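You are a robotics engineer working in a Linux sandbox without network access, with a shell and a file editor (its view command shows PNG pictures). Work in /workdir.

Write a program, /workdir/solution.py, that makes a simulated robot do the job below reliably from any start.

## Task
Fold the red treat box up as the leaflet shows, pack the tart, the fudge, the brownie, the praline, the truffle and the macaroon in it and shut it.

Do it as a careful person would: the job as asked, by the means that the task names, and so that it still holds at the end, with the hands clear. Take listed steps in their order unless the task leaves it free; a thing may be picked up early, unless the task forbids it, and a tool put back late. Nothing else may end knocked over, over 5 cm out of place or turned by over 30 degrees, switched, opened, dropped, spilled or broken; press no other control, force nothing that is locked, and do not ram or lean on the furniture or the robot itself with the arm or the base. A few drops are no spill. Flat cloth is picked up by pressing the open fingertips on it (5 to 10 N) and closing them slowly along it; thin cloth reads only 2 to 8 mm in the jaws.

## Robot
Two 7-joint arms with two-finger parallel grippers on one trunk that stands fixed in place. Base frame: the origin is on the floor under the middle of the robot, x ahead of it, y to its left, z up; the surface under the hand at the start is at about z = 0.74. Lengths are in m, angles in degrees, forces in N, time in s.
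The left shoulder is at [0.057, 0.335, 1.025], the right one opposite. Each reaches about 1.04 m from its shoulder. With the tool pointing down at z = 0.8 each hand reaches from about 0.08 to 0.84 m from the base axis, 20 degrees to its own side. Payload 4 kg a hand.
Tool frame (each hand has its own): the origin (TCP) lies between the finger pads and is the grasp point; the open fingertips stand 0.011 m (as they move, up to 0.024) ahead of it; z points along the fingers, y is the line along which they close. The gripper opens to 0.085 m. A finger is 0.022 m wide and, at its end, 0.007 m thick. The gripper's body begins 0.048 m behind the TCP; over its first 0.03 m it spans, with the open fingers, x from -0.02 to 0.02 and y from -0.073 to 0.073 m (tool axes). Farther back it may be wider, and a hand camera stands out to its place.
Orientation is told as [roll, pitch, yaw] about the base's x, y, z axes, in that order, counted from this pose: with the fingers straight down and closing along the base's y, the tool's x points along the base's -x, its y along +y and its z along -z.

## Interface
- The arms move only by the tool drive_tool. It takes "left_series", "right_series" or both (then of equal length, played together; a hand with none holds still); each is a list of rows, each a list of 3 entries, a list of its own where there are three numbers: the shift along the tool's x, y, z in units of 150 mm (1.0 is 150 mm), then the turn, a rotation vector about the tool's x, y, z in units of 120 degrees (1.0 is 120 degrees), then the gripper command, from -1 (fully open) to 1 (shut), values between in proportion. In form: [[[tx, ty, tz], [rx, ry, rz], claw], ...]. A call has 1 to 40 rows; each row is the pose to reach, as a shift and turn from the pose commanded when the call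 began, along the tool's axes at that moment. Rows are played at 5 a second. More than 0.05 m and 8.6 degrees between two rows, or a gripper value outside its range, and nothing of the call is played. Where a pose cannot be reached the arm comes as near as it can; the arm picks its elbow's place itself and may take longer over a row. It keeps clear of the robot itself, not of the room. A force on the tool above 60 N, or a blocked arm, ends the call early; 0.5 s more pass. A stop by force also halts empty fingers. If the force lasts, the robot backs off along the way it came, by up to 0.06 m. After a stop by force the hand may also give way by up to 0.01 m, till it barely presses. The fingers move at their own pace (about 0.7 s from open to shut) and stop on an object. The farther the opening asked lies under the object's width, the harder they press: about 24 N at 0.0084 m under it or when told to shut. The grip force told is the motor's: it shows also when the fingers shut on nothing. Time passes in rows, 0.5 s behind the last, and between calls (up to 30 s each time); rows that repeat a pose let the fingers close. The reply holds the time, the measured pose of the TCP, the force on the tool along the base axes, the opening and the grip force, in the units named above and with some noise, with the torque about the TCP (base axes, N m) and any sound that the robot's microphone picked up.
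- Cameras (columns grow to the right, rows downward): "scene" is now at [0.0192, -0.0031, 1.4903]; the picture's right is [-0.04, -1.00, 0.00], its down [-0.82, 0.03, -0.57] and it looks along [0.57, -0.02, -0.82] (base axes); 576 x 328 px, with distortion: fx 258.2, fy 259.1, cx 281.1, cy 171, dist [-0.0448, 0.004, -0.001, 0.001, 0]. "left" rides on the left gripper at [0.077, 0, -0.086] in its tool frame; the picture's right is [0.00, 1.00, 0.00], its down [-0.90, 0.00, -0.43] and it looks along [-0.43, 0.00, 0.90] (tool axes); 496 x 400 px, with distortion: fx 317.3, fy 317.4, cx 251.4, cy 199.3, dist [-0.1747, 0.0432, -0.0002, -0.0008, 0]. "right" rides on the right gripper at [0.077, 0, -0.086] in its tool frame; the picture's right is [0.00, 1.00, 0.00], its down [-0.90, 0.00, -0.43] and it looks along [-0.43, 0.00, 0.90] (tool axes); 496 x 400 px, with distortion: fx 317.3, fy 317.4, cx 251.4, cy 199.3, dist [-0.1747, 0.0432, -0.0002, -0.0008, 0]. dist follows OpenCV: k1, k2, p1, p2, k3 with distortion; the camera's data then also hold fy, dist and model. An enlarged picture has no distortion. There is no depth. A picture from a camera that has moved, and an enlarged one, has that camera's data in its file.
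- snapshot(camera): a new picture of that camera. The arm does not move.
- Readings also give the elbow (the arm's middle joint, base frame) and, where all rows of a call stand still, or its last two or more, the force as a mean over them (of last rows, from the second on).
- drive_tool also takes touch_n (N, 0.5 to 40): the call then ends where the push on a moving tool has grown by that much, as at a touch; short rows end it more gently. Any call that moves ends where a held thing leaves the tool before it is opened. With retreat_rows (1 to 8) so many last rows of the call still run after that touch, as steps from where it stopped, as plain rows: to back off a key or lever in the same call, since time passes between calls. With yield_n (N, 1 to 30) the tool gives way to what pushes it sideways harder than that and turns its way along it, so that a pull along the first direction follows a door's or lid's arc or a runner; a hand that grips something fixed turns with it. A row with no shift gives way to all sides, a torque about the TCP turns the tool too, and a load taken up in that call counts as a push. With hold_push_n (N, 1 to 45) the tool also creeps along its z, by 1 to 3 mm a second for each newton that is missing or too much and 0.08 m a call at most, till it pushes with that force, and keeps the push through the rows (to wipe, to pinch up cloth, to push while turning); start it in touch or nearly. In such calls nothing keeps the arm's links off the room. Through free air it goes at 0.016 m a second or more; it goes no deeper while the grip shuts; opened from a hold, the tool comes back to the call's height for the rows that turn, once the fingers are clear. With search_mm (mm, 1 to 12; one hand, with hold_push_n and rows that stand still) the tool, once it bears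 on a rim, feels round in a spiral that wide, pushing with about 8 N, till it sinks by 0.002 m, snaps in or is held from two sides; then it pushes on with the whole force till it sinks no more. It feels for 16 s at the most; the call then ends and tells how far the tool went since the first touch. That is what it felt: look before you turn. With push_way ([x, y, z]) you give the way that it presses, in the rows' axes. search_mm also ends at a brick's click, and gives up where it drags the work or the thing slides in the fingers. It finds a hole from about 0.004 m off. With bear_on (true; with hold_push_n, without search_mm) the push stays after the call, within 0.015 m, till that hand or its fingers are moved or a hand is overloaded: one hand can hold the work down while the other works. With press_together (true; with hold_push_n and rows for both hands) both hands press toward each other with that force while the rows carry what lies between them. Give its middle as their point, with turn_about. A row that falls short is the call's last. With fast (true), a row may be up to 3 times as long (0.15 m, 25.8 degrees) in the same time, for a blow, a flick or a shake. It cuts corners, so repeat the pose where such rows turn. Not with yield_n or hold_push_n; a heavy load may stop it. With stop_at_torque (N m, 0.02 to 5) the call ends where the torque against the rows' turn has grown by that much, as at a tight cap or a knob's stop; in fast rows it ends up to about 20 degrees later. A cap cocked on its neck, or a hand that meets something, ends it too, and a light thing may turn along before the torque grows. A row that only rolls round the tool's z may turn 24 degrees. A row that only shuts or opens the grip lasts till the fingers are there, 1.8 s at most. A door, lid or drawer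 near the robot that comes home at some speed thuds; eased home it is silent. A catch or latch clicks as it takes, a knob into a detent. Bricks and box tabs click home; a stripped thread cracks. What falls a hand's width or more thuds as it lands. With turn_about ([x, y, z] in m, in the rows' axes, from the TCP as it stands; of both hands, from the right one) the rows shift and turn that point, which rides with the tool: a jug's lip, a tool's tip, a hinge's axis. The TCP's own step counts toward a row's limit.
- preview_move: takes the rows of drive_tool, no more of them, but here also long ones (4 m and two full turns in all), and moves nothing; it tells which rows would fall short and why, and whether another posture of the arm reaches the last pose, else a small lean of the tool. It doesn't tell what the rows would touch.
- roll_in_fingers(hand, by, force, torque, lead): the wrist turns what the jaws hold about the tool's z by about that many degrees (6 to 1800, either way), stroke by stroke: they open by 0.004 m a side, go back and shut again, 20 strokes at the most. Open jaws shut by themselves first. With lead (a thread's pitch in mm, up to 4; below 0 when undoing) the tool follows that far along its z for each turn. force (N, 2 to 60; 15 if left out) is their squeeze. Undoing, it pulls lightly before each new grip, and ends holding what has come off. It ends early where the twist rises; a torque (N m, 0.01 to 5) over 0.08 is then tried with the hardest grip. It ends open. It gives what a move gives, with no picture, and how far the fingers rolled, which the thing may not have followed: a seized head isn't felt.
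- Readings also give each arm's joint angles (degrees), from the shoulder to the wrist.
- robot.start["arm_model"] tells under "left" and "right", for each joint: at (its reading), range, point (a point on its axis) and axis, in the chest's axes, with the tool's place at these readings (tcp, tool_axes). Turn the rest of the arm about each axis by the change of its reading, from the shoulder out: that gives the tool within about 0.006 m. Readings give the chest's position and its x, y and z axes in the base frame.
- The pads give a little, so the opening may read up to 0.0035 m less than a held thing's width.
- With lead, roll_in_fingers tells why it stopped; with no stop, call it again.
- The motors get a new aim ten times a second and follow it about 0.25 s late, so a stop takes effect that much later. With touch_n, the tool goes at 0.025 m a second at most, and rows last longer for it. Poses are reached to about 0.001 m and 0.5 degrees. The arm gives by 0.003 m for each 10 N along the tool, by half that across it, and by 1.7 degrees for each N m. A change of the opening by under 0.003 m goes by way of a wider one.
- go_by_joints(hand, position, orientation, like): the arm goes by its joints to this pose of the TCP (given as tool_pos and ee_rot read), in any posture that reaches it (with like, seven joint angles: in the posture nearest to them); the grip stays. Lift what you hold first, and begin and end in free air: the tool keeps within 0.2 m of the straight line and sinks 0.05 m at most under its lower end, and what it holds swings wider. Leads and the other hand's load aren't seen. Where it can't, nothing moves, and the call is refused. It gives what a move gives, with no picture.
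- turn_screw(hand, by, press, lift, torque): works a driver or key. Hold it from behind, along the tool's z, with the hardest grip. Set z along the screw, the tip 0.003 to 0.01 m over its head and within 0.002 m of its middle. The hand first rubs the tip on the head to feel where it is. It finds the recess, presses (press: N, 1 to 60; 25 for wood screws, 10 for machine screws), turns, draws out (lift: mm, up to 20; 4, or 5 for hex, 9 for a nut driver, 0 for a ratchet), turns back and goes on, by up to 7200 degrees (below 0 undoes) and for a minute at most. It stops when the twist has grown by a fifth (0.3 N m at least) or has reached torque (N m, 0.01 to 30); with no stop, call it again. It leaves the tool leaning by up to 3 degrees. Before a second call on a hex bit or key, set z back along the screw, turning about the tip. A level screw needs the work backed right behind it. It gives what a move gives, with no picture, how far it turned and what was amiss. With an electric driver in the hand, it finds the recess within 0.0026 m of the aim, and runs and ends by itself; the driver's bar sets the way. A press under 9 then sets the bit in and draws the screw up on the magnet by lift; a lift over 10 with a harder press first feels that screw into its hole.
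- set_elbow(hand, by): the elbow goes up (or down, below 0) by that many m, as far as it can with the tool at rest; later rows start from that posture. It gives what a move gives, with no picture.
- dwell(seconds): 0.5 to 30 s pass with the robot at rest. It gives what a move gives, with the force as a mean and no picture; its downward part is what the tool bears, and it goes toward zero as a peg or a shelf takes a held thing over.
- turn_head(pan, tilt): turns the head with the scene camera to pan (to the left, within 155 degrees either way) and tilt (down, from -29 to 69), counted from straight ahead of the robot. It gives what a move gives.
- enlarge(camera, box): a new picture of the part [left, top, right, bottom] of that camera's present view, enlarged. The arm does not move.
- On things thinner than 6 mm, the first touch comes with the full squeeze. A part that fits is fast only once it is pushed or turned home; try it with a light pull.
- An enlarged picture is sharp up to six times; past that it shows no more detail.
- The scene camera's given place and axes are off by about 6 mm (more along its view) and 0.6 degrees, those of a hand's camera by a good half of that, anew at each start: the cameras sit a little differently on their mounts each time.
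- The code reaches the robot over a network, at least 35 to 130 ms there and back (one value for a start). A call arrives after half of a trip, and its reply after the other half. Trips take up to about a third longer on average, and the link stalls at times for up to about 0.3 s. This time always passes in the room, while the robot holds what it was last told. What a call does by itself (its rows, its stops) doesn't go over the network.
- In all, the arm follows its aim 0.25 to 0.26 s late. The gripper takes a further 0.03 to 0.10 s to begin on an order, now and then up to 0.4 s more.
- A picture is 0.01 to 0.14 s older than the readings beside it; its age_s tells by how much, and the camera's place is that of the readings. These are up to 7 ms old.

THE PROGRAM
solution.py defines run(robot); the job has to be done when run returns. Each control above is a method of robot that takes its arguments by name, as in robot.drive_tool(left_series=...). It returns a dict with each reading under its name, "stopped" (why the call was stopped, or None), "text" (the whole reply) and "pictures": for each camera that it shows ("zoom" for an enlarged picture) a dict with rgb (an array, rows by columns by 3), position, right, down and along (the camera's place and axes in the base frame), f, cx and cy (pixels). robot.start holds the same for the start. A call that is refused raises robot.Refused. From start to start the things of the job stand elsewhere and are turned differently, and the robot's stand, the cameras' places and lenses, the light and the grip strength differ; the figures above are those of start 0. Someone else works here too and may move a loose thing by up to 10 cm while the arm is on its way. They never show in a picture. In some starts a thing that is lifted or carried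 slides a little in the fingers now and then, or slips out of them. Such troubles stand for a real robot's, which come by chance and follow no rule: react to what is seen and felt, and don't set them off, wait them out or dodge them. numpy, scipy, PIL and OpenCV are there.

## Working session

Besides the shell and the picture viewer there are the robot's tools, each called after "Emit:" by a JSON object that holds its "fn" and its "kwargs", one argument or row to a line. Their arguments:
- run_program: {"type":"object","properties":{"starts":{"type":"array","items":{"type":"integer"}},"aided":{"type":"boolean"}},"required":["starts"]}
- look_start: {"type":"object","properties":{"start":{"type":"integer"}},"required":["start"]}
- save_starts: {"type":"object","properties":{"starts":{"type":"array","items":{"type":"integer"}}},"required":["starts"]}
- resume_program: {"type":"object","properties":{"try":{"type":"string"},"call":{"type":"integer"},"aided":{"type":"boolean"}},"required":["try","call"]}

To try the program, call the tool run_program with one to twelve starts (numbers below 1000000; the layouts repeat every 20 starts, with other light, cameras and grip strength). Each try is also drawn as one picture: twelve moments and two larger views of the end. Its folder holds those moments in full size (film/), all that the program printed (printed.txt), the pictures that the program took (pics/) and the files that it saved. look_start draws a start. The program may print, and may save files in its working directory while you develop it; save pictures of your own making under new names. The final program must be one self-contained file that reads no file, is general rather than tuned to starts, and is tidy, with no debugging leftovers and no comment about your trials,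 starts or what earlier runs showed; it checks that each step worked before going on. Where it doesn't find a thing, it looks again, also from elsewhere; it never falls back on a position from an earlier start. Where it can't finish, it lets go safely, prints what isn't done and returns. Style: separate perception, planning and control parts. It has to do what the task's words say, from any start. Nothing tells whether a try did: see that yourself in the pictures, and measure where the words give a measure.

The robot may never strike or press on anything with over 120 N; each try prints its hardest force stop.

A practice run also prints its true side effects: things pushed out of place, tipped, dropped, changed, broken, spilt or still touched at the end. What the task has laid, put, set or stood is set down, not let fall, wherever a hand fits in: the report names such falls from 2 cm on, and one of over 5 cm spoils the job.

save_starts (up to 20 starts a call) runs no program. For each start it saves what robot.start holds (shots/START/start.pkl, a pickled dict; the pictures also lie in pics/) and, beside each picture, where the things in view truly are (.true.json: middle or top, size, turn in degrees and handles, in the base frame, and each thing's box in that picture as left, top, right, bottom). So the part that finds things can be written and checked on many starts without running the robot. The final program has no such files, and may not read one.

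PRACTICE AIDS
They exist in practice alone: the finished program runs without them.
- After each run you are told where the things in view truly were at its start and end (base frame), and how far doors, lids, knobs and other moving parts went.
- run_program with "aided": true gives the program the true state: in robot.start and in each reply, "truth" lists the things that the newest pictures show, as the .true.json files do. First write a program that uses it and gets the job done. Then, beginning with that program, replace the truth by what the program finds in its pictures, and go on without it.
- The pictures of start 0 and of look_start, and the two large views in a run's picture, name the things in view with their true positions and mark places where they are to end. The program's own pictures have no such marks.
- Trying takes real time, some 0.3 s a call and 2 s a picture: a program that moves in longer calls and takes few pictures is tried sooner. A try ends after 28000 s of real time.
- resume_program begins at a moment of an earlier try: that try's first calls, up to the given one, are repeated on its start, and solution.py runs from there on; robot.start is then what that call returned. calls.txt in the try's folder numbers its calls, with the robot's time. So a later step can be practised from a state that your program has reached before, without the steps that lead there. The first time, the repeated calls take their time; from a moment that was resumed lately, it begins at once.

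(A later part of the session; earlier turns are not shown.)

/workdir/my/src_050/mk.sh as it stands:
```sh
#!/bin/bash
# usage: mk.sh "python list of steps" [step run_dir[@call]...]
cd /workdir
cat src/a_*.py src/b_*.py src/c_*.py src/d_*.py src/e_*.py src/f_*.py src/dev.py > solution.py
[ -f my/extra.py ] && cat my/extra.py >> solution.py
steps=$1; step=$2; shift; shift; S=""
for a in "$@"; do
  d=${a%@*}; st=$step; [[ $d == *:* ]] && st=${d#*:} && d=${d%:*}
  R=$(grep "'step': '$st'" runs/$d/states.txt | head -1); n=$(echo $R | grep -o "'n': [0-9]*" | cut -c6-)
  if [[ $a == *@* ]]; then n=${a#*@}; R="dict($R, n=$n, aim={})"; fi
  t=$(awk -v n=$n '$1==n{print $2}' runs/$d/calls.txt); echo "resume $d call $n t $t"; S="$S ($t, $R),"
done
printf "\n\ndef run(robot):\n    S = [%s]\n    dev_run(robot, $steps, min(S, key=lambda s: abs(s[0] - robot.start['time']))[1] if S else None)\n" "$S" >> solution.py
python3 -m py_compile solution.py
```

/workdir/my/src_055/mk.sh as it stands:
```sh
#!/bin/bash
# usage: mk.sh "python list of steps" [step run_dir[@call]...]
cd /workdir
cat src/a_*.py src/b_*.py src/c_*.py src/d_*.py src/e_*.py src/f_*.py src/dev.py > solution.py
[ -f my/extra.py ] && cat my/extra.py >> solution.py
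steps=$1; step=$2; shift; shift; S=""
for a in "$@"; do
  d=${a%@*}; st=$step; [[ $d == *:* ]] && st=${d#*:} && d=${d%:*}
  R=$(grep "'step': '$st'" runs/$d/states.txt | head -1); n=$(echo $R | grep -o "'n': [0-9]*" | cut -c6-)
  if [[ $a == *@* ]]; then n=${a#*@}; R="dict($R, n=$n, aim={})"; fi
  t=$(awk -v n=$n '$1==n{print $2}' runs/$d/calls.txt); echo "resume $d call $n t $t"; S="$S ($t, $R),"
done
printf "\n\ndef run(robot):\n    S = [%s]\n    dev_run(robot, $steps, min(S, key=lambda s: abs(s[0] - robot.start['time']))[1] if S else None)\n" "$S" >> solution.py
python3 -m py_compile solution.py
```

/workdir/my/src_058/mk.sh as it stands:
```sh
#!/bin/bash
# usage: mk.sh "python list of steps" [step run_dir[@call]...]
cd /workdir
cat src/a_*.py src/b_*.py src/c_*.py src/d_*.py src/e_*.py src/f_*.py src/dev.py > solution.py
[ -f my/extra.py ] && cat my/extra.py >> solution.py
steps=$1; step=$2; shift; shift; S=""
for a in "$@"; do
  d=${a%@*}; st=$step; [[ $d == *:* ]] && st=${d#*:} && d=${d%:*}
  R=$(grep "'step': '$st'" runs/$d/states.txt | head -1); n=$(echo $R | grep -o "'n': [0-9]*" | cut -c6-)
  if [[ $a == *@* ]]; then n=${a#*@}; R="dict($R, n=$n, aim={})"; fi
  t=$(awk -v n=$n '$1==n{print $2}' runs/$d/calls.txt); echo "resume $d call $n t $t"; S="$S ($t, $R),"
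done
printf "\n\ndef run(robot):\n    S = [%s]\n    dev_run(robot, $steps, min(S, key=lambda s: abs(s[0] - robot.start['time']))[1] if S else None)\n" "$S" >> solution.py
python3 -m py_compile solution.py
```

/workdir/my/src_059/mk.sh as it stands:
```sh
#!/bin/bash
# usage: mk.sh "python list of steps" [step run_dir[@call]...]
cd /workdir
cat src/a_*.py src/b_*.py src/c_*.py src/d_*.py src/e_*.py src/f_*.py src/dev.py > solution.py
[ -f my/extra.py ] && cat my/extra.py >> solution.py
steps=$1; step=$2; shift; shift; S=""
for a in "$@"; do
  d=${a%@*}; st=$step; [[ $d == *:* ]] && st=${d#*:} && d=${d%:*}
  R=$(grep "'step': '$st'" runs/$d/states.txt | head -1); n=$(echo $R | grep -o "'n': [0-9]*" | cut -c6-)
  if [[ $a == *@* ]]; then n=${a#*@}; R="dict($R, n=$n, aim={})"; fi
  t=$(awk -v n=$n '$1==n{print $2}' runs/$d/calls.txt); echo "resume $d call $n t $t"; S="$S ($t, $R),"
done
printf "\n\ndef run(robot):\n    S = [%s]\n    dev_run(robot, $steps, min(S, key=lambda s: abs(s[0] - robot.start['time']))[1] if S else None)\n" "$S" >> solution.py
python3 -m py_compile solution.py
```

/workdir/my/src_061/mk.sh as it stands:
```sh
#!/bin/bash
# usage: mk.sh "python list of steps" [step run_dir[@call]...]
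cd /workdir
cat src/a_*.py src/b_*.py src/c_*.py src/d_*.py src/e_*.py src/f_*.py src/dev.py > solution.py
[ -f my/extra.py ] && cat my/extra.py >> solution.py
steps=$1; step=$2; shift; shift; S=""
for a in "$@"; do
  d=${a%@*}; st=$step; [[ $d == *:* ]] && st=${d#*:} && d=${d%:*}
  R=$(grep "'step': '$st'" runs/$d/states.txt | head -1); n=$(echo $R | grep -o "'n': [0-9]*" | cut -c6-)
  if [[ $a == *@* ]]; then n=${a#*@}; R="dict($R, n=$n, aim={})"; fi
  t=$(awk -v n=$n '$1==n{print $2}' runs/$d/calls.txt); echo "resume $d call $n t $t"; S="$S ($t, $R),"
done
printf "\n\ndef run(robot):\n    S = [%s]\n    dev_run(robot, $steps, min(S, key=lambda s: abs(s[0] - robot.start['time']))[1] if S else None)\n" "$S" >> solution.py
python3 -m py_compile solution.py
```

```bash
cd /workdir; cat src/e_control.py src/dev.py
```

```text
# ======================================================================================
# Control
# ======================================================================================

EASY_POSTURE = [0, 25, 0, 90, 0, 65, 0]


class Hands:
    """Drives the arms along lists of poses and keeps their latest readings."""

    def __init__(self, robot):
        self.robot, self.reply = robot, robot.start
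        self.aim, self.clicks = {}, 0
        for hand in SHOULDER:
            width = self.width(hand)
            self.aim[hand] = self.measured(hand, 0.0 if width < 0.012 else min(width, MAX_OPENING))

    def width(self, hand):
        return self.reply[hand + "_gripper_width"]

    def force(self, hand):
        return np.array(self.reply[hand + "_force"])

    def holds(self, hand, force=0.6):
        return self.reply[hand + "_grip_force"] > force and self.width(hand) > 0.0015

    def measured(self, hand, opening):
        axes = Rotation.from_euler("xyz", self.reply[hand + "_ee_rot"], degrees=True).as_matrix() @ TOOL_DOWN
        return Pose(np.array(self.reply[hand + "_tool_pos"]) + axes[:, 2] * tip_reach(opening), axes, opening)

    def balls(self):
        """Balls (middle and radius) that together cover both arms."""
        balls = []
        for hand, pose in self.aim.items():
            half, elbow = self.width(hand) / 2, np.array(self.reply[hand + "_elbow"])
            finger = [(0.008, half + 0.006, 0.015), (0.024, half + 0.007, 0.016), (0.04, half + 0.01, 0.019),
                      (0.06, half + 0.017, 0.023), (0.085, half / 2 + 0.032, 0.031)]
            balls += [(*pose.behind(up, y=side * out), radius) for up, out, radius in finger for side in (-1, 1)]
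            balls.append((*pose.behind(0.128, x=0.072), 0.036))
            for a, b in ((pose.behind(0.135), pose.wrist), (pose.wrist, elbow), (elbow, SHOULDER[hand])):
                balls += [(*middle, 0.064) for middle in np.linspace(a, b, 7)]
        return balls

    def _steps(self, hand, way, step):
        a, steps = self.aim[hand], []
        for b in way:
            spin = Rotation.from_matrix(a.axes.T @ b.axes).as_rotvec()
            length = max(norm(b.tip - a.tip), norm(b.tcp - a.tcp))
            only_rolls = length < 1e-5 and norm(spin[:2]) < 1e-5
            count = max(1, int(np.ceil(max(length / step, np.degrees(norm(spin)) / (22 if only_rolls else 8.3)))))
            for t in np.arange(1, count + 1) / count:
                steps.append(Pose(a.tip + (b.tip - a.tip) * t, a.axes @ Rotation.from_rotvec(spin * t).as_matrix(),
                                  a.opening + (b.opening - a.opening) * t))
            a = b
        return steps

    def _rows(self, hand, poses):
        a = self.aim[hand]
        return [[(a.axes.T @ (p.tcp - a.tcp) / 0.15).tolist(),
                 (np.degrees(Rotation.from_matrix(a.axes.T @ p.axes).as_rotvec()) / 120).tolist(),
                 float(np.clip(1 - 2 * p.opening / MAX_OPENING, -1, 1))] for p in poses]

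    def move(self, step=0.045, push=None, slack=0.015, **options):
        """Take the hands named left= and right= through their poses; tell whether the move was cut short.

        Poses count from where a hand is measured to be, so a load that it bears is carried along.
        push is a force to keep up on the way, slack how far a hand may end from its last pose.
        """
        ways = {hand: self._steps(hand, options.pop(hand), step) for hand in SHOULDER if hand in options}
        count = max(map(len, ways.values()))
        ways = {hand: way + way[-1:] * (count - len(way)) for hand, way in ways.items()}
        if push is not None:
            options.update(hold_push_n=round(norm(push), 2), push_way=(unit(push) @ self.aim[next(iter(ways))].axes).tolist())
        for first in range(0, count, 40):
            part = {hand: way[first:first + 40] for hand, way in ways.items()}
            rows = {hand + "_series": self._rows(hand, way) for hand, way in part.items()}
            try:
                self.reply = self.robot.drive_tool(**rows, **options)
            except self.robot.Refused as refusal:
                raise Failure("a move was refused: %s" % refusal)
            stopped = self.reply["stopped"]
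            self._update({hand: way[-1] for hand, way in part.items()}, stopped)
            if stopped and "touch_n" not in options and "held thing left" not in stopped:
                raise (Blocked if "blocked" in stopped else Failure)(stopped)
            if stopped:
                return True
            for hand, way in part.items():
                if push is None and norm(self.aim[hand].tip - way[-1].tip) > slack:
                    raise Failure("the %s hand did not get where it was sent" % hand)
        return False

    def _update(self, sent, stopped):
        self.clicks += sum(line.count("click") for line in self.reply["text"].splitlines() if line.startswith("heard"))
        for hand in SHOULDER:
            last = sent.get(hand, self.aim[hand])
            now = self.measured(hand, last.opening)
            astray = norm(now.axes - last.axes) > 0.04 and norm(self.force(hand)) < 2.5
            self.aim[hand] = now if astray or (stopped and hand in sent) else Pose(now.tip, last.axes, last.opening)

    def call(self, control, **arguments):
        """Use one of the robot's controls that leave the tools where they are."""
        with suppress(self.robot.Refused):
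            self.reply = getattr(self.robot, control)(**arguments)
            self._update({}, None)

    def swing(self, hand, pose):
        """Go to a pose in free air, into the posture with the elbow up."""
        orientation = Rotation.from_matrix(pose.axes @ TOOL_DOWN).as_euler("xyz", degrees=True)
        if self.reply[hand + "_joint angles"][1] < 0:  # the shoulder has to turn half round, and a low elbow would sweep wide
            self.call("set_elbow", hand=hand, by=0.2)
        try:
            self.reply = self.robot.go_by_joints(hand=hand, position=pose.tcp.tolist(),
                                                 orientation=orientation.tolist(), like=EASY_POSTURE)
            self._update({hand: pose.opened(self.aim[hand].opening)}, self.reply["stopped"])
        except self.robot.Refused:
            halfway = turn(UP, -90 if hand == "left" else 90) @ pose.axes
            self.move(**{hand: [Pose(pose.tip, halfway), pose]})
            self.call("set_elbow", hand=hand, by=0.2)
        if self.reply["stopped"]:
            raise Blocked(self.reply["stopped"])

    def elbow_juts(self, hand, pose):
        """Whether an elbow that is swung outward as now would stand out at the robot's side with the hand at a pose."""
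        shoulder = SHOULDER[hand]
        outward = unit(np.cross(UP, self.aim[hand].wrist - shoulder)) * np.sign(shoulder[1])
        swung = (self.reply[hand + "_elbow"] - shoulder) @ outward
        return swung > 0.05 and pose.wrist[1] / shoulder[1] > 0.3

    def settle(self, hand, pose, tolerance=0.001, tries=2, limit=25.0):
        """Bring a hand that gives way to a light load exactly to a pose."""
        for _ in range(tries):
            if norm(self.aim[hand].tip - pose.tip) > tolerance and norm(self.force(hand)) < limit:
                self.move(**{hand: [pose] * 2}, slack=0.03)

    def touch(self, hand, shift, force=2.0):
        """Move until the tool meets something; tell whether it did."""
        return self.move(**{hand: [self.aim[hand].moved(shift)]}, touch_n=force)

    def press(self, forces, tolerance=2.5, tries=4):
        """Bear on the work with these forces (by hand), making use of the arms' give."""
        for _ in range(tries):
            ways = {}
            for hand, force in forces.items():
                miss = force + self.force(hand)
                if norm(miss) > tolerance:
                    shift = (miss - self.inward(hand) * miss[2] * SPRAWL) * GIVE
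                    ways[hand] = [self.aim[hand].moved(shift * share) for share in (0.35, 0.7, 1.0, 1.0)]
            if not ways:
                return
            self.move(**ways, slack=0.05)

    def ease_off(self, *hands):
        self.press({hand: np.zeros(3) for hand in hands}, tolerance=4.0)

    def inward(self, hand):
        """The level way from a hand to its shoulder."""
        return unit((SHOULDER[hand] - self.aim[hand].tip) * vec(1, 1, 0))
# ---------------- dev only
import pickle, traceback, time as _time
_log = open('log.txt', 'w')
def log(*a):
    _log.write(' '.join(str(np.round(x,4).tolist() if isinstance(x,np.ndarray) else x) for x in a) + '\n'); _log.flush()
SH={'right side':'near side','left side':'far side','right front ear':'near front ear','left front ear':'far front ear','right back ear':'near back ear','left back ear':'far back ear','right lid wing':'near wing','left lid wing':'far wing','lid flap':'flap'}
def ab(n): return n if ' ' not in n else ''.join(w[0] for w in n.split()) + ('g' if 'wing' in n else '')
def T_of(r): return {SH.get(n,n):t for t in r.get('truth',[]) or [] for n in [t['name'].replace('red treat box ','').replace('red treat ','')]}
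def fmt(v,k=1): return ','.join(f'{x*k:.0f}' for x in v)
class Proxy:
    def __init__(s, robot, n=0): s.r, s.n, s.start, s.Refused, s.truth = robot, n, robot.start, robot.Refused, T_of(robot.start); s.fresh = dict(s.truth)
    def __getattr__(s, name):
        def f(**k):
            r = getattr(s.r, name)(**k); s.n += 1
            if name in ('snapshot', 'enlarge'): s.fresh.update(T_of(r))
            else: s.fresh = T_of(r)
            s.truth.update(T_of(r))
            return r
        return f
def install(J, P):
    H = J.hands; count = [0]
    def state(tag):
        f = J.frame; T = P.fresh
        hs = ' '.join(f"{h[0].upper()}({fmt(f.local(H.aim[h].tip),1000)})F({fmt(H.force(h)@f.axes)})" + (f"w{H.width(h)*1000:.1f}g{H.reply[h+'_grip_force']:.0f}" if H.width(h) > .002 else '') for h in SHOULDER)
        an = ' '.join(f"{ab(k)}={t['now']:.0f}" for k, t in sorted(T.items()) if 'now' in t and abs(t['now']) > 1)
        b = f"box({fmt(f.local(T['box']['centre'])[:2],1000)},{wrap(T['box']['yaw']-180-f.yaw):.0f})" if 'box' in T else ''
        extra = [l for l in H.reply['text'].split('\n') if l and not l.startswith(('time', 'left', 'right', 'chest', 'head'))]
        log(f"  {tag} #{P.n} t{H.reply['time']:.0f} {hs} | {an} {b}", *extra)
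    def wrapm(name):
        old = getattr(H, name)
        def f(*a, **k):
            import inspect
            tag = next((x.function for x in inspect.stack(0)[1:] if x.function not in ('move', 'f', 'w', 'fork', 'ease_off', '<listcomp>', '<dictcomp>')), '?')
            try: return old(*a, **k)
            finally: state(tag)
        setattr(H, name, f)
    for n in ('move', 'call', 'swing'): wrapm(n)
    old = J.eyes.survey; snaps = []
    for n in ('snap', 'zoom'):
        def mk(o):
            def w(*a, **k):
                v = o(*a, **k); snaps.append(v); return v
            return w
        setattr(J.eyes, n, mk(getattr(J.eyes, n)))
    def survey(box, search, hands=()):
        snaps.clear(); t = _time.process_time(); new = None
        try:
            new = old(box, search, hands); return new
        finally:
            count[0] += 1; T = P.fresh
            pk = lambda b: (b.frame.origin, b.frame.yaw, b.angles)
            pickle.dump(dict(views=[(v.camera, v.picture, v.arms, J.eyes.errors[v.camera]) for v in snaps], box=pk(box), new=new and pk(new), search=search, truth=T, wide=(J.eyes.wide.picture, J.eyes.errors['scene'])), open(f'sv{count[0]:02d}.pkl', 'wb'))
            if new:
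                f = new.frame
                an = ' '.join(f"{ab(k)}={a:.0f}" + (f"/{T[k]['now']:.0f}" if k in T and abs(T[k]['now'] - a) > 2 else '' if k in T else '?') for k, a in sorted(new.angles.items()) if abs(a) > 1 or k in search or abs(T.get(k, {}).get('now', 0)) > 2)
                b = f"err({fmt(f.local(T['box']['centre'])[:2],1000)},{wrap(T['box']['yaw']-180-f.yaw):.1f})" if 'box' in T else ''
                m = agreement(snaps, new, list(PANELS))
                log(f"SV{count[0]} #{P.n} moved({fmt(box.frame.local(f.origin)[:2],1000)},{f.yaw-box.frame.yaw:.1f}) {b} {an} ag {m.mean():.2f}/{len(m)} pics {len(snaps)} cpu {_time.process_time()-t:.1f}")
    J.eyes.survey = survey
    note = J.note_treats
    def note_treats(view, middle, reach, sought):
        before = dict(J.treats); t = _time.process_time(); ok = note(view, middle, reach, sought); T = P.fresh; count[0] += 1
        pk = lambda f: f and (f.origin, f.yaw)
        pickle.dump(dict(view=(view.camera, view.picture, view.arms, J.eyes.errors[view.camera]), box=(J.frame.origin, J.frame.yaw, J.box.angles), middle=middle, reach=reach, sought=sought, fallen=set(J.fallen), before={n: pk(p) for n, p in before.items()}, truth=dict(P.truth), top=J.table.top), open(f'tr{count[0]:02d}.pkl', 'wb'))
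        def one(n, p):
            if n not in P.truth: return n[:4] + '?'
            e = J.frame.local(p.origin) - J.frame.local(P.truth[n]['centre'])
            return f"{n[:4]}{'' if p.treat.is_upright else '^' if p.treat.height == TREATS[n].height else '|'}({fmt(e[:2],1000)}" + ('' if TREATS[n].is_round else f",{wrap(p.yaw - P.truth[n]['yaw'], 90):.0f}") + ')'
        log(f"TR{count[0]} #{P.n} {view.camera} {sought}={ok} err", ' '.join(one(n, p) for n, p in J.treats.items() if p is not before[n]), f"true({fmt(J.frame.local(P.truth[sought]['centre']),1000) if sought in P.truth else ''}) tilt {P.truth.get(sought, {}).get('tilt', 0)} cpu {_time.process_time()-t:.1f}")
        return ok
    J.note_treats = note_treats
    pick = J.pick
    def pick_(tr):
        log(f"NOTE pick {tr.name} {tr.hand} cost {tr.cost:.0f} span {tr.span*1000:.0f} pitch {tr.pitch}>{tr.last_pitch} top ({fmt(J.treats[tr.name].top,100)}) yaw {tr.grasp.yaw:.0f} gap {tr.gap*1000:.0f} at ({fmt(tr.grasp.origin[:2],1000)}) slot ({fmt(J.frame.local(tr.slot.origin)[:2],1000)},{tr.slot.yaw-J.frame.yaw:.0f})"); return pick(tr)
    J.pick = pick_
    J.state = state
def dev_run(robot, steps, resume=None):
    P = Proxy(robot, resume['n'] if resume else 0); J = Job(P); install(J, P); H = J.hands
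    where = lambda e: ' '.join([repr(e)[:120], ' <- '.join(f'{f.name}:{f.lineno}' for f in traceback.extract_tb(e.__traceback__)[::-1] if f.name not in ('f', 'move', 'w', 'logged', 'dev_run')), 'J', fmt(H.reply['left_joint angles']), fmt(H.reply['right_joint angles'])])
    if resume:
        J.eyes.errors = {c: np.array(e) for c, e in resume['errors'].items()}
        J.box = Box(Frame(*resume['frame']), resume['angles']); J.eyes.snap('scene')
        H.clicks = 2 * (J.box.angles['inner wall'] > 80)
        for h, (ax, op) in resume.get('aim', {}).items(): H.aim[h] = Pose(H.measured(h, op).tip, np.array(ax), op)
        for n, p in resume.get('treats', {}).items(): J.treats[n] = p and Piece(TREATS[n], *p)
        J.table = Table(J.eyes.wide, J.box)
        if 'table' in resume:
            import zlib, base64
            J.table.top, J.table.free = pickle.loads(zlib.decompress(base64.b64decode(resume['table'])))
    try:
        for s in steps + ['END']:
            r = H.reply
            log('STEP', s if isinstance(s, str) else s.__name__, '#%d' % P.n, 't%.0f' % r['time'], 'at', fmt(J.frame.origin, 1000), '%.1f' % J.frame.yaw, 'J', fmt(r['left_joint angles']), fmt(r['right_joint angles']))
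            open('states.txt', 'a').write(repr(dict(step=s if isinstance(s, str) else s.__name__, n=P.n, errors={c: e.tolist() for c, e in J.eyes.errors.items()}, frame=(J.frame.origin.tolist(), J.frame.yaw), angles={k: float(a) for k, a in J.box.angles.items()}, aim={h: (H.aim[h].axes.tolist(), float(H.aim[h].opening)) for h in SHOULDER}, treats={n: p and (p.origin.tolist(), p.yaw) for n, p in J.treats.items()}, **(dict(table=__import__('base64').b64encode(__import__('zlib').compress(pickle.dumps((J.table.top, J.table.free))))) if J.table else {}))) + '\n')
            if s == 'END': continue
            if not isinstance(s, str): s(J); continue
            def logged(job):
                try: getattr(Job, s)(job)
                except Failure as e:
                    log('FAIL try', where(e)); raise
            J.attempt(logged, next(f for _, m, f in STEPS if m.__name__ == s))
        log('DONE t%.0f' % H.reply['time'], 'at', fmt(J.frame.origin, 1000), '%.1f' % J.frame.yaw)
    except Exception as e:
        log('FAIL end', where(e))
```

```bash
cd /workdir; cat src/d_planning.py
```

```text
# ======================================================================================
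# Planning (box axes, unless a Frame or Pose is returned)
# ======================================================================================

LID = LID_FOLD - FLAP_FOLD
BEST_PLACE = vec(0.47, -0.17)
WRISTS_APART = 0.2


def lean_in_reach(hand, frame, points, lean=(0, 0), ease=(1.0, 1.0), others=()):
    """The lean nearest to the wished one at which a hand reaches these points and keeps off the other hand's poses.

    ease weighs a change along x and y.
    """
    extra = np.stack(np.meshgrid(*[np.arange(-30.0, 31.0)] * 2), axis=-1).reshape(-1, 2)
    tilts = np.radians(extra + lean)
    size = np.linalg.norm(tilts, axis=1, keepdims=True)
    ups = frame.way(np.hstack([tilts * np.sinc(size / np.pi), np.cos(size)]))
    wrists = frame.point(np.atleast_2d(points))[:, None] + ups * (WRIST_TO_TCP + tip_reach(0))
    spans = np.linalg.norm(wrists - SHOULDER[hand], axis=-1)
    misses = np.abs(spans - np.clip(spans, *WRIST_RANGE)).max(axis=0)
    for other in others:
        misses += np.maximum(WRISTS_APART - np.linalg.norm(wrists - other.wrist, axis=-1), 0).max(axis=0) / 5
    return extra[np.argmin(misses * 5000 + np.linalg.norm(extra / ease, axis=1))] + lean


def bearable(hand, pose):
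    """How hard an arm can bear down at a pose; stretched out, it gives too much."""
    return float(np.interp(norm((pose.tip - SHOULDER[hand])[:2]), [0.6, 0.79, 0.87, 0.93], [32, 27, 20, 17]))


def tip_droop(lean):
    """How much lower than its middle a leaning fingertip's corner is."""
    return HALF_FINGER * sind(abs(lean[0])) + 0.0075 * sind(abs(lean[1]))


def choose_work_place(table, frame):
    """Where the blank lies on the table, in reach of both hands and with room for them; None if it lies well."""
    needs = [(*point[:2], 0.012) for panel in PANELS.values() for point in panel.rim[::12]]
    needs += [(-0.163, 0.03, 0.010), (0.0, 0.232, 0.024), (0.18, 0.15, 0.005)]
    needs = np.array(needs + [(0.215, y, 0.008) for y in np.linspace(-0.28, 0.06, 6)])
    covered = np.array([(x, y) for y in np.arange(-0.1, 0.21, 0.02) for x in np.arange(-0.12, 0.13, 0.02) if y < 0.15 or abs(x) < 0.09])

    def costs(places, yaw):
        def room(spots):
            return table.room(places[:, None] + spots @ turn(UP, yaw)[:2, :2].T)

        crowding = np.maximum(needs[:, 2] - room(needs[:, :2]), 0).max(axis=1)
        astray = np.sum(((places - BEST_PLACE) / 0.05) ** 2, axis=1) + (wrap(yaw) / 3) ** 2
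        return (crowding / 0.003) ** 2 + astray + 200 * (room(covered).min(axis=1) < 0)

    places = np.stack(np.meshgrid(np.arange(0.36, 0.63, 0.005), np.arange(-0.42, -0.04, 0.01)), axis=-1).reshape(-1, 2)
    options = {yaw: costs(places, yaw) for yaw in (-6, -3, 0, 3, 6)}
    yaw = min(options, key=lambda yaw: options[yaw].min())
    if costs(frame.origin[None, :2], frame.yaw)[0] < options[yaw].min() + 2.0:
        return None
    return Frame([*places[options[yaw].argmin()], frame.origin[2]], yaw)


def drag_path(frame, goal):
    """Places that take the blank back from the treats and to the goal, and a little past it for the fingers' slip."""
    drawn_back = Frame(frame.point([0, min(0.0, frame.local(goal.origin)[1]) / 2, 0]), frame.yaw)
    past = Frame(goal.origin, frame.yaw + 1.2 * wrap(goal.yaw - frame.yaw))
    return [frame, drawn_back] + [drawn_back.towards(past, share) for share in np.linspace(0, 1, 7)[1:]]


def slide_forward(table, frame):
    """The shift that brings the lid within the left hand's reach and leaves room to take the treats."""
    wished = max(0.0, np.interp(frame.origin[0], [0.39, 0.50], [-0.20, -0.06]) - frame.origin[1])
    shifts = np.stack(np.meshgrid(np.arange(-0.02, 0.031, 0.005), np.arange(0, wished + 0.001, 0.005), [0.0]), axis=-1).reshape(-1, 3)
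    costs = ((wished - shifts[:, 1]) / 0.025) ** 2 + (shifts[:, 0] / 0.012) ** 2
    tray = [(x, y, 0) for x in np.linspace(-HALF_WIDTH, HALF_WIDTH, 9) for y in np.linspace(-0.03, HALF_DEPTH, 6)]
    for spots, room in ((tray, 0.048), ([(-0.15, -0.24, 0), (0.205, -0.24, 0)], 0.008)):
        costs += (np.maximum(room - table.room(frame.point(shifts[:, None] + spots)), 0).max(axis=1) / 0.005) ** 2
    return frame.way(shifts[costs.argmin()])


class Flap:
    """A panel whose parent lies flat, and the fingertip's places when folding it up."""

    def __init__(self, name, along):
        panel = PANELS[name]
        self.out, self.length = panel.out, panel.length
        self.fold = self.out * (panel.corners[0] @ self.out) + np.abs(np.cross(self.out, UP)) * along
        self.yaw = 180 if abs(self.out[0]) > 0.5 else 90

    def beside(self, gap, height):
        return self.fold + self.out * (self.length + HALF_FINGER + gap) + UP * height

    def behind(self, angle):
        """Against the panel's outer face, near its free edge, when it stands at that angle."""
        if angle < 90:
            out, up = self.length * cosd(angle), max(0.001, self.length * sind(angle) - 0.013)
        else:
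            out, up = (self.length - 0.013) * vec(cosd(angle), sind(angle))
        return (self.fold + self.out * (out + HALF_FINGER + CARD / 2 * sind(angle))
                + UP * (up + CARD / 2 * (1 - min(0, cosd(angle)))))

    def lean(self, frame, points, wish=(0, 0)):
        return lean_in_reach("right", frame, points, wish, ease=1 - 0.8 * np.abs(self.out[:2]))

    def creasing(self, frame, angle):
        """The right hand's way under the raised panel and over with it."""
        points = [self.beside(0.008, 0.014), self.beside(0.004, 0.003)] + [self.behind(a) for a in np.linspace(15, angle, 10)]
        way, lean = [], vec(0, 0)
        for point in points:
            lean = self.lean(frame, [point], 0.7 * lean) if way[1:] else self.lean(frame, points[:2])
            way.append(frame.pose(point + UP * tip_droop(lean) / 2, self.yaw, lean))
        return way


def behind_ear(frame, hand, sx, sy, angle, lean):
    """The fingertip low on the outer face of an ear that is turned in by that angle."""
    normal = vec(sx * cosd(angle), sy * sind(angle), 0)
    spot = vec(sx * (HALF_WIDTH + 0.001 - 0.042 * sind(angle)), sy * (EAR_FOLD + 0.042 * cosd(angle)),
               0.008 + 0.006 * sind(max(angle, 0)))
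    spot += normal * (CARD / 2 + HALF_FINGER * abs(cosd(angle)) + 0.0075 * abs(sind(angle)))
    return frame.pose(spot, lean=lean_in_reach(hand, frame, spot, lean + 10 * normal[:2], 1 - 0.7 * np.abs(normal[:2])))


def lean_along_front(frame):
    """How far the left hand has to lean along the front wall to reach its foot."""
    return lean_in_reach("left", frame, [0, 0.085, 0.01], ease=(1.0, 0.01))[0]


def astride_front(frame, inner, outer, height, lean=0):
    """The jaws astride the front wall, their tips at these distances from the box's middle, the inner one so high."""
    along, opening = lean_along_front(frame), max(0.0, outer - inner) / cosd(lean)
    height += HALF_FINGER * sind(abs(along)) / 2 - opening / 2 * sind(lean)
    return frame.pose([0, (inner + outer) / 2, height], lean=(along, lean), opening=opening)


def holding_flap(frame, rise, opening, depth=0.025):
    """The jaws astride the lid's flap, the back wall and the lid being raised as one by that angle."""
    end = vec(0, -HALF_DEPTH, CARD / 2) + (WALL + LID) * vec(0, -cosd(rise), sind(rise))
    spot = end + (PANELS["flap"].length - depth) * vec(0, -cosd(rise + 82), sind(rise + 82))
    return frame.pose(spot, lean=(0, rise * 0.85 - 8), opening=opening)


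LID_LEAN, WALL_LEAN = 35, 45


def behind_lid(frame, height):
    """The leaning finger clear of the open lid's end."""
    return frame.pose([0, -0.39, height], 90, (0, -LID_LEAN))


def under_lid_end(frame, rise):
    """The leaning finger under the lid's end, the back wall and the lid being raised as one."""
    end = vec(0, -HALF_DEPTH, CARD / 2) + (WALL + LID) * vec(0, -cosd(rise), sind(rise))
    spot = end + 0.025 * vec(0, sind(LID_LEAN), -cosd(LID_LEAN)) - 0.0125 * vec(0, cosd(LID_LEAN), sind(LID_LEAN))
    return frame.pose(spot, 90, (0, -LID_LEAN))


def on_lid(frame, swing, radius, lean=LID_LEAN, bend=0):
    """The fingertip on the lid's outer face, so far from its fold, which is bent at least so far.

    swing is 90 upright and 180 shut.
    """
    rise = min(swing - bend, 90)
    fold = vec(0, -HALF_DEPTH - WALL * cosd(rise), CARD / 2 + WALL * sind(rise))
    gap = CARD / 2 + HALF_FINGER * abs(sind(swing + lean))
    spot = fold + radius * vec(0, -cosd(swing), sind(swing)) - gap * vec(0, sind(swing), cosd(swing))
    return frame.pose(spot, 90, (0, -lean))


def down_behind_lid(frame):
    """The finger's way up with the lid's end, and down behind the lid to the foot of the back wall."""
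    way = [under_lid_end(frame, rise) for rise in (22, 30, 38, 48, 58)]
    way += [on_lid(frame, *stage) for stage in ((65, 0.158), (72, 0.12, WALL_LEAN), (72, 0.05, WALL_LEAN))]
    return way + [frame.pose([0, -0.154, 0.045], 90, (0, -WALL_LEAN))]


def against_back_wall(frame):
    """The finger's way that turns the back wall upright."""
    return [frame.pose([0, y, z], 90, (0, -WALL_LEAN)) for y, z in ((-0.154, 0.02), (-0.135, 0.025), (-0.118, 0.033), (-0.104, 0.037))]


def over_with_straight_lid(frame):
    """The finger's ways that stand the lid up and that swing it till its wings are in; it only ever slides down the lid."""
    up = [under_lid_end(frame, rise) for rise in (22, 30, 38, 48, 58)]
    up += [on_lid(frame, *stage) for stage in ((65, 0.158), (75, 0.158), (85, 0.158), (95, 0.14), (105, 0.11), (115, 0.085))]
    return up, [on_lid(frame, *stage) for stage in ((124, 0.075), (133, 0.07), (142, 0.06), (150, 0.055), (158, 0.05), (158, 0.05))]


def over_with_bent_lid(frame, bend):
    """The same for a lid whose fold is bent: close to the fold, so that the back wall stands before the wings come down."""
    up = [on_lid(frame, rise + bend, 0.03, WALL_LEAN, bend) for rise in (40, 55)]
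    over = [on_lid(frame, rise + bend + more, 0.03, WALL_LEAN, bend + more) for rise, more in ((65, 3), (75, 6), (83, 9), (90, 12))]
    stages = ((124, 0.03), (133, 0.03), (142, 0.03), (150, 0.035), (158, 0.05), (158, 0.05))
    return up, over + [on_lid(frame, swing, radius) for swing, radius in stages if swing > min(105 + bend, 157)]


FINGER = [(0.0, 0.0075, 0.011), (0.007, 0.013, 0.0135), (0.022, 0.014, 0.0135), (0.036, 0.022, 0.0195),
          (0.044, 0.027, 0.0195), (0.051, 0.0315, 0.0195), (0.07, 0.0315, 0.0195)]  # up from its tip, thickness, half width
HAND_BODY = [(0.108, 0.097, -0.025), (0.108, 0.097, 0.025), (0.109, -0.055, -0.03), (0.109, -0.055, 0.03),
             (0.2, 0.05, 0), (0.2, -0.05, 0), (0.33, 0.06, 0), (0.33, -0.06, 0)]  # up from the fingertips, x, y
TAKING_PLAY, LEAVING_PLAY = 0.014, 0.006  # by which the jaws stand wider than a treat
WALL_IN_JAWS = -0.03  # counts as the clearance of a grasp that would take the box along
CARRY_LOW, CARRY_HIGH = 0.04, 0.076
OVER_WALLS, OVER_LID = 0.09, 0.22
BESIDE_LID = 0.17


def passing_height(frame, start, end):
    """How high the fingertips have to pass from one point to another while the lid stands open."""
    x, y, _ = frame.local(np.linspace(start, end, 20)).T
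    return OVER_LID if np.any((np.abs(x) < BESIDE_LID + 0.03) & (y < -0.1)) else OVER_WALLS


def clearance(points, frame, others):
    """How far points are from the walls of the open box, from its lid and from other pieces."""
    x, y, z = np.moveaxis(frame.local(points), -1, 0)
    walls = np.abs(np.maximum(np.abs(x) - HALF_WIDTH, np.abs(y + 0.002) - 0.092)) - CARD
    lid = np.max([np.abs(x) - HALF_WIDTH, y + 0.115, -0.33 - y, z + 0.75 * y + 0.012], axis=0)
    return np.min([np.maximum(walls, z - WALL - CARD), lid] + [piece.distance(points) for piece in others], axis=0)


def straddles_wall(frame, place, opening):
    """Whether jaws that stand so wide about a place would have a wall of the box between them."""
    ends = frame.local(place.point([[0, -opening / 2, 0], [0, opening / 2, 0]]))
    return np.prod(np.abs(ends[:, :2]).max(axis=1) - HALF_WIDTH) < 0


def gripping(place, pitch, opening):
    """The jaws round a treat, closing along y of its place, the wrist leaning back by the pitch."""
    return place.pose([0, 0, 0.003 + tip_droop((pitch, 0))], lean=(-pitch, 0), opening=opening)


def hand_fit(hand, origins, yaw, pitch, opening):
    """For a hand gripping at each of these places: points on its outside, and a cost for being out of reach."""
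    pose = gripping(Frame(np.zeros(3), yaw), pitch, opening)
    outside = [pose.behind(up, x * half, side * (opening / 2 + thick))
               for up, thick, half in FINGER for x in (-1, 0, 1) for side in (-1, 1)]
    outside += [pose.behind(*corner) for corner in HAND_BODY]
    spans = np.linalg.norm(origins[:, None] + pose.wrist + np.outer([0, CARRY_HIGH], UP) - SHOULDER[hand], axis=-1)
    misses = np.abs(spans - np.clip(spans, *WRIST_RANGE)).max(axis=1)
    return origins[:, None] + outside, (misses / 0.004) ** 2


class Transfer:
    """How a hand takes a piece and where it puts it. It keeps its pitch, so that the treat stays level."""

    PITCHES = [(pitch, pitch) for pitch in (0, 5, -5, 10, -10, 15, 20, 25, 30)]  # at taking and at putting

    def __init__(self, hand, pitches, name, piece, frame, table, others):
        self.hand, self.name, self.treat, self.table = hand, name, piece.treat, table
        self.pitch, self.last_pitch = pitches
        taking, self.grasp, self.span, self.gap = min(self._grasps(piece, frame, others), key=lambda grasp: grasp[0])
        putting, self.slot = self.find_slot(frame, others)
        self.cost = taking + putting + abs(self.pitch) / 8

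    def _grasps(self, piece, frame, others):
        """The ways to take the piece: cost, place, the piece's width between the jaws, and the hand's clearance."""
        treat, table = piece.treat, self.table
        yaws = np.arange(-120, 111, 10) if treat.is_round else wrap(piece.yaw + np.arange(0, 360, 90))
        for yaw in yaws[(yaws >= -120) & (yaws <= 110)]:
            span = treat.size[int(treat.is_round or abs(wrap(yaw - piece.yaw, 180)) < 45)]
            for aside in (0.0, -0.004, 0.004):
                grasp = Frame(Frame(piece.origin, yaw).point([aside, 0, 0]), yaw)
                outside, cost = hand_fit(self.hand, grasp.origin[None], yaw, self.pitch, span + TAKING_PLAY)
                gap = WALL_IN_JAWS if straddles_wall(frame, grasp, span + TAKING_PLAY) else clearance(outside, frame, others).min()
                crowding = max(0.0, 0.012 - gap, 0.015 - table.off_leaflet(outside).min())
                camera_out = max(0.0, -table.support(grasp.point([[0.1, 0, 0]]))[0])
                cost += (crowding / 0.003) ** 2 + (yaw / 70) ** 2 + min(camera_out / 0.02, 2) + abs(aside) / 0.0005
                yield cost[0] + 12 * (span > treat.width + 0.004), grasp, span, gap

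    def find_slot(self, frame, others):
        """The cost and the place of the best room in the box, as near to the treat's own slot as can be."""
        treat = TREATS[self.name]
        shifts = np.stack(np.meshgrid(*[np.arange(-0.12, 0.121, 0.004)] * 2, [0.0]), axis=-1).reshape(-1, 3)
        shifts = shifts[np.abs(treat.slot + shifts)[:, :2].max(axis=1) < 0.081 - treat.size[0] / 2]
        body = np.vstack([treat.outline, (treat.outline + np.roll(treat.outline, 1, axis=0)) / 2, np.zeros(3)])
        origins, options = frame.point(treat.slot + shifts), []
        for turned in (0, -90, 90):
            yaw = frame.yaw + turned
            outside, cost = hand_fit(self.hand, origins, yaw, self.pitch, self.span + LEAVING_PLAY)
            gap = clearance(np.hstack([outside, origins[:, None] + Frame(UP * 0.001, yaw).point(body)]), frame, others).min(axis=1)
            cost += (np.maximum(0.002 - gap, 0) / 0.001) ** 2 + np.linalg.norm(shifts, axis=1) / 0.004 + abs(turned) / 20
            options.append((cost.min(), Piece(self.treat, origins[cost.argmin()], yaw)))
        return min(options, key=lambda option: option[0])

    def carrying(self, frame, start, opening):
        """The way from a place to over the slot: round the lid, low over the table, higher over the walls."""
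        x, y, _ = frame.local(start.origin)
        round_lid = [frame.point([np.copysign(max(abs(x), BESIDE_LID), x), at, 0]) for at in (y, -0.03) if y < -0.1]
        corners = [start.origin, *round_lid, self.slot.origin]
        spots = np.vstack([np.linspace(a, b, max(4, 2 + int(norm(b - a) / 0.025))) for a, b in zip(corners, corners[1:])])
        heights = np.interp(np.abs(frame.local(spots)[:, :2]).max(axis=1) - HALF_DEPTH, [0.075, 0.11], [CARRY_HIGH, CARRY_LOW])
        spots[:, 2] = frame.origin[2] + heights - 0.003
        turns = np.linspace((start.yaw, self.pitch), (self.slot.yaw, self.last_pitch), len(spots))
        return [gripping(Frame(spot, yaw), pitch, opening) for spot, (yaw, pitch) in zip(spots, turns)]


class Righting(Transfer):
    """A transfer to bare table on which the hand changes its pitch, to turn a tumbled piece back."""

    PITCHES = [(first, last) for first in range(-30, 46, 15) for last in range(-30, 46, 15) if abs(last - first) >= 30]

    def _strain(self, origins, yaw, pitch):
        """A cost for leaning towards or away from the shoulder rather than across, and for leaning out to the side."""
        lean = Frame(np.zeros(3), yaw).way([-sind(pitch), 0, 0])
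        out = origins[:, :2] - SHOULDER[self.hand][:2]
        radial = out @ lean[:2] / np.linalg.norm(out, axis=1)
        return (radial / 0.25) ** 2 + (np.maximum(np.abs(origins[:, 1] + lean[1] * WRIST_TO_TCP) - 0.38, 0) / 0.008) ** 2

    def _grasps(self, piece, frame, others):
        for cost, grasp, span, gap in super()._grasps(piece, frame, others):
            top = turn(grasp.axes[:, 1], self.pitch - self.last_pitch) @ piece.top
            tilt = np.degrees(np.arctan2(norm(top[:2]), top[2]))
            yield cost + tilt / 4 + self._strain(grasp.origin[None], grasp.yaw, self.pitch)[0], grasp, span, gap

    def find_slot(self, frame, others):
        """The cost and the place of a spot near by where the piece may roll a little."""
        shifts = np.stack(np.meshgrid(*[np.arange(-0.15, 0.151, 0.03)] * 2, [0.0]), axis=-1).reshape(-1, 3)
        origins, options = vec(*self.grasp.origin[:2], frame.origin[2]) + shifts, []
        room = np.min([clearance(origins, frame, others), self.table.support(origins), self.table.off_leaflet(origins)], axis=0)
        for yaw in range(-90, 91, 30):
            outside, cost = hand_fit(self.hand, origins, yaw, self.last_pitch, self.span + LEAVING_PLAY)
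            gap = np.minimum(clearance(outside, frame, others), self.table.off_leaflet(outside)).min(axis=1)
            cost += (np.maximum(np.maximum(0.07 - room, 0.02 - gap), 0) / 0.005) ** 2 + self._strain(origins, yaw, self.last_pitch)
            cost += np.linalg.norm(shifts, axis=1) / 0.06 + abs(yaw - self.grasp.yaw) / 90
            options.append((cost.min(), Piece(self.treat, origins[cost.argmin()], yaw)))
        return min(options, key=lambda option: option[0])


def lies_clear(piece, frame):
    """Whether a piece lies in the box and out of the way of the lid's wings and flap."""
    x, y, _ = frame.local(piece.corners).T
    return np.abs(x).max() < 0.085 and y.min() > -0.095 and y.max() < 0.082
```

```bash
cd /workdir; source my/all.sh; src/mk.sh "$ALL"; python3 my/chk.py /workdir/solution.py; cat my/p.sh my/q.sh
```

```text
no attr Piece point
no attr Piece origin
no attr Piece yaw
no attr Piece local
no attr Righting hand
no attr Righting last_pitch
no attr Righting hand
no attr Righting span
no attr Righting last_pitch
no attr Righting pitch
no attr Righting last_pitch
no attr Righting table
no attr Righting table
no attr Righting treat
no attr Righting pitch
no attr Righting grasp
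no attr Righting table
no attr Righting grasp
#!/bin/bash
# p.sh [run number] [grep pattern] [start]
n=${1:-$(ls /workdir/runs | sort | tail -1 | cut -c1-3)}
for d in /workdir/runs/${n}_start${3:-*}; do echo "== $(basename $d)"; grep -E "${2:-^(STEP|SV|TR|FAIL|DONE|NOTE)}" $d/log.txt | cut -c1-${W:-210}; done
#!/bin/bash
# compact packing log
/workdir/my/p.sh $1 . $2 | sed -n '/^==/p;/STEP pack/,/STEP shut/p;/^DONE/p' | grep "^==\|^NOTE\|^TR\|^FAIL\|^DONE\|^STEP shut" | sed -E 's/ cpu .*//; s/^NOTE //; s/ (fudg|brow|pral|truf|maca|tart)\([-0-9,]*\)( (fudg|brow|pral|truf|maca|tart)\([-0-9,]*\))+/ .../' | awk '/=False/{f++; if(f>1) next} !/=False/{if(f>1) print "  (" f " False)"; f=0} {print}' | cut -c1-130
```

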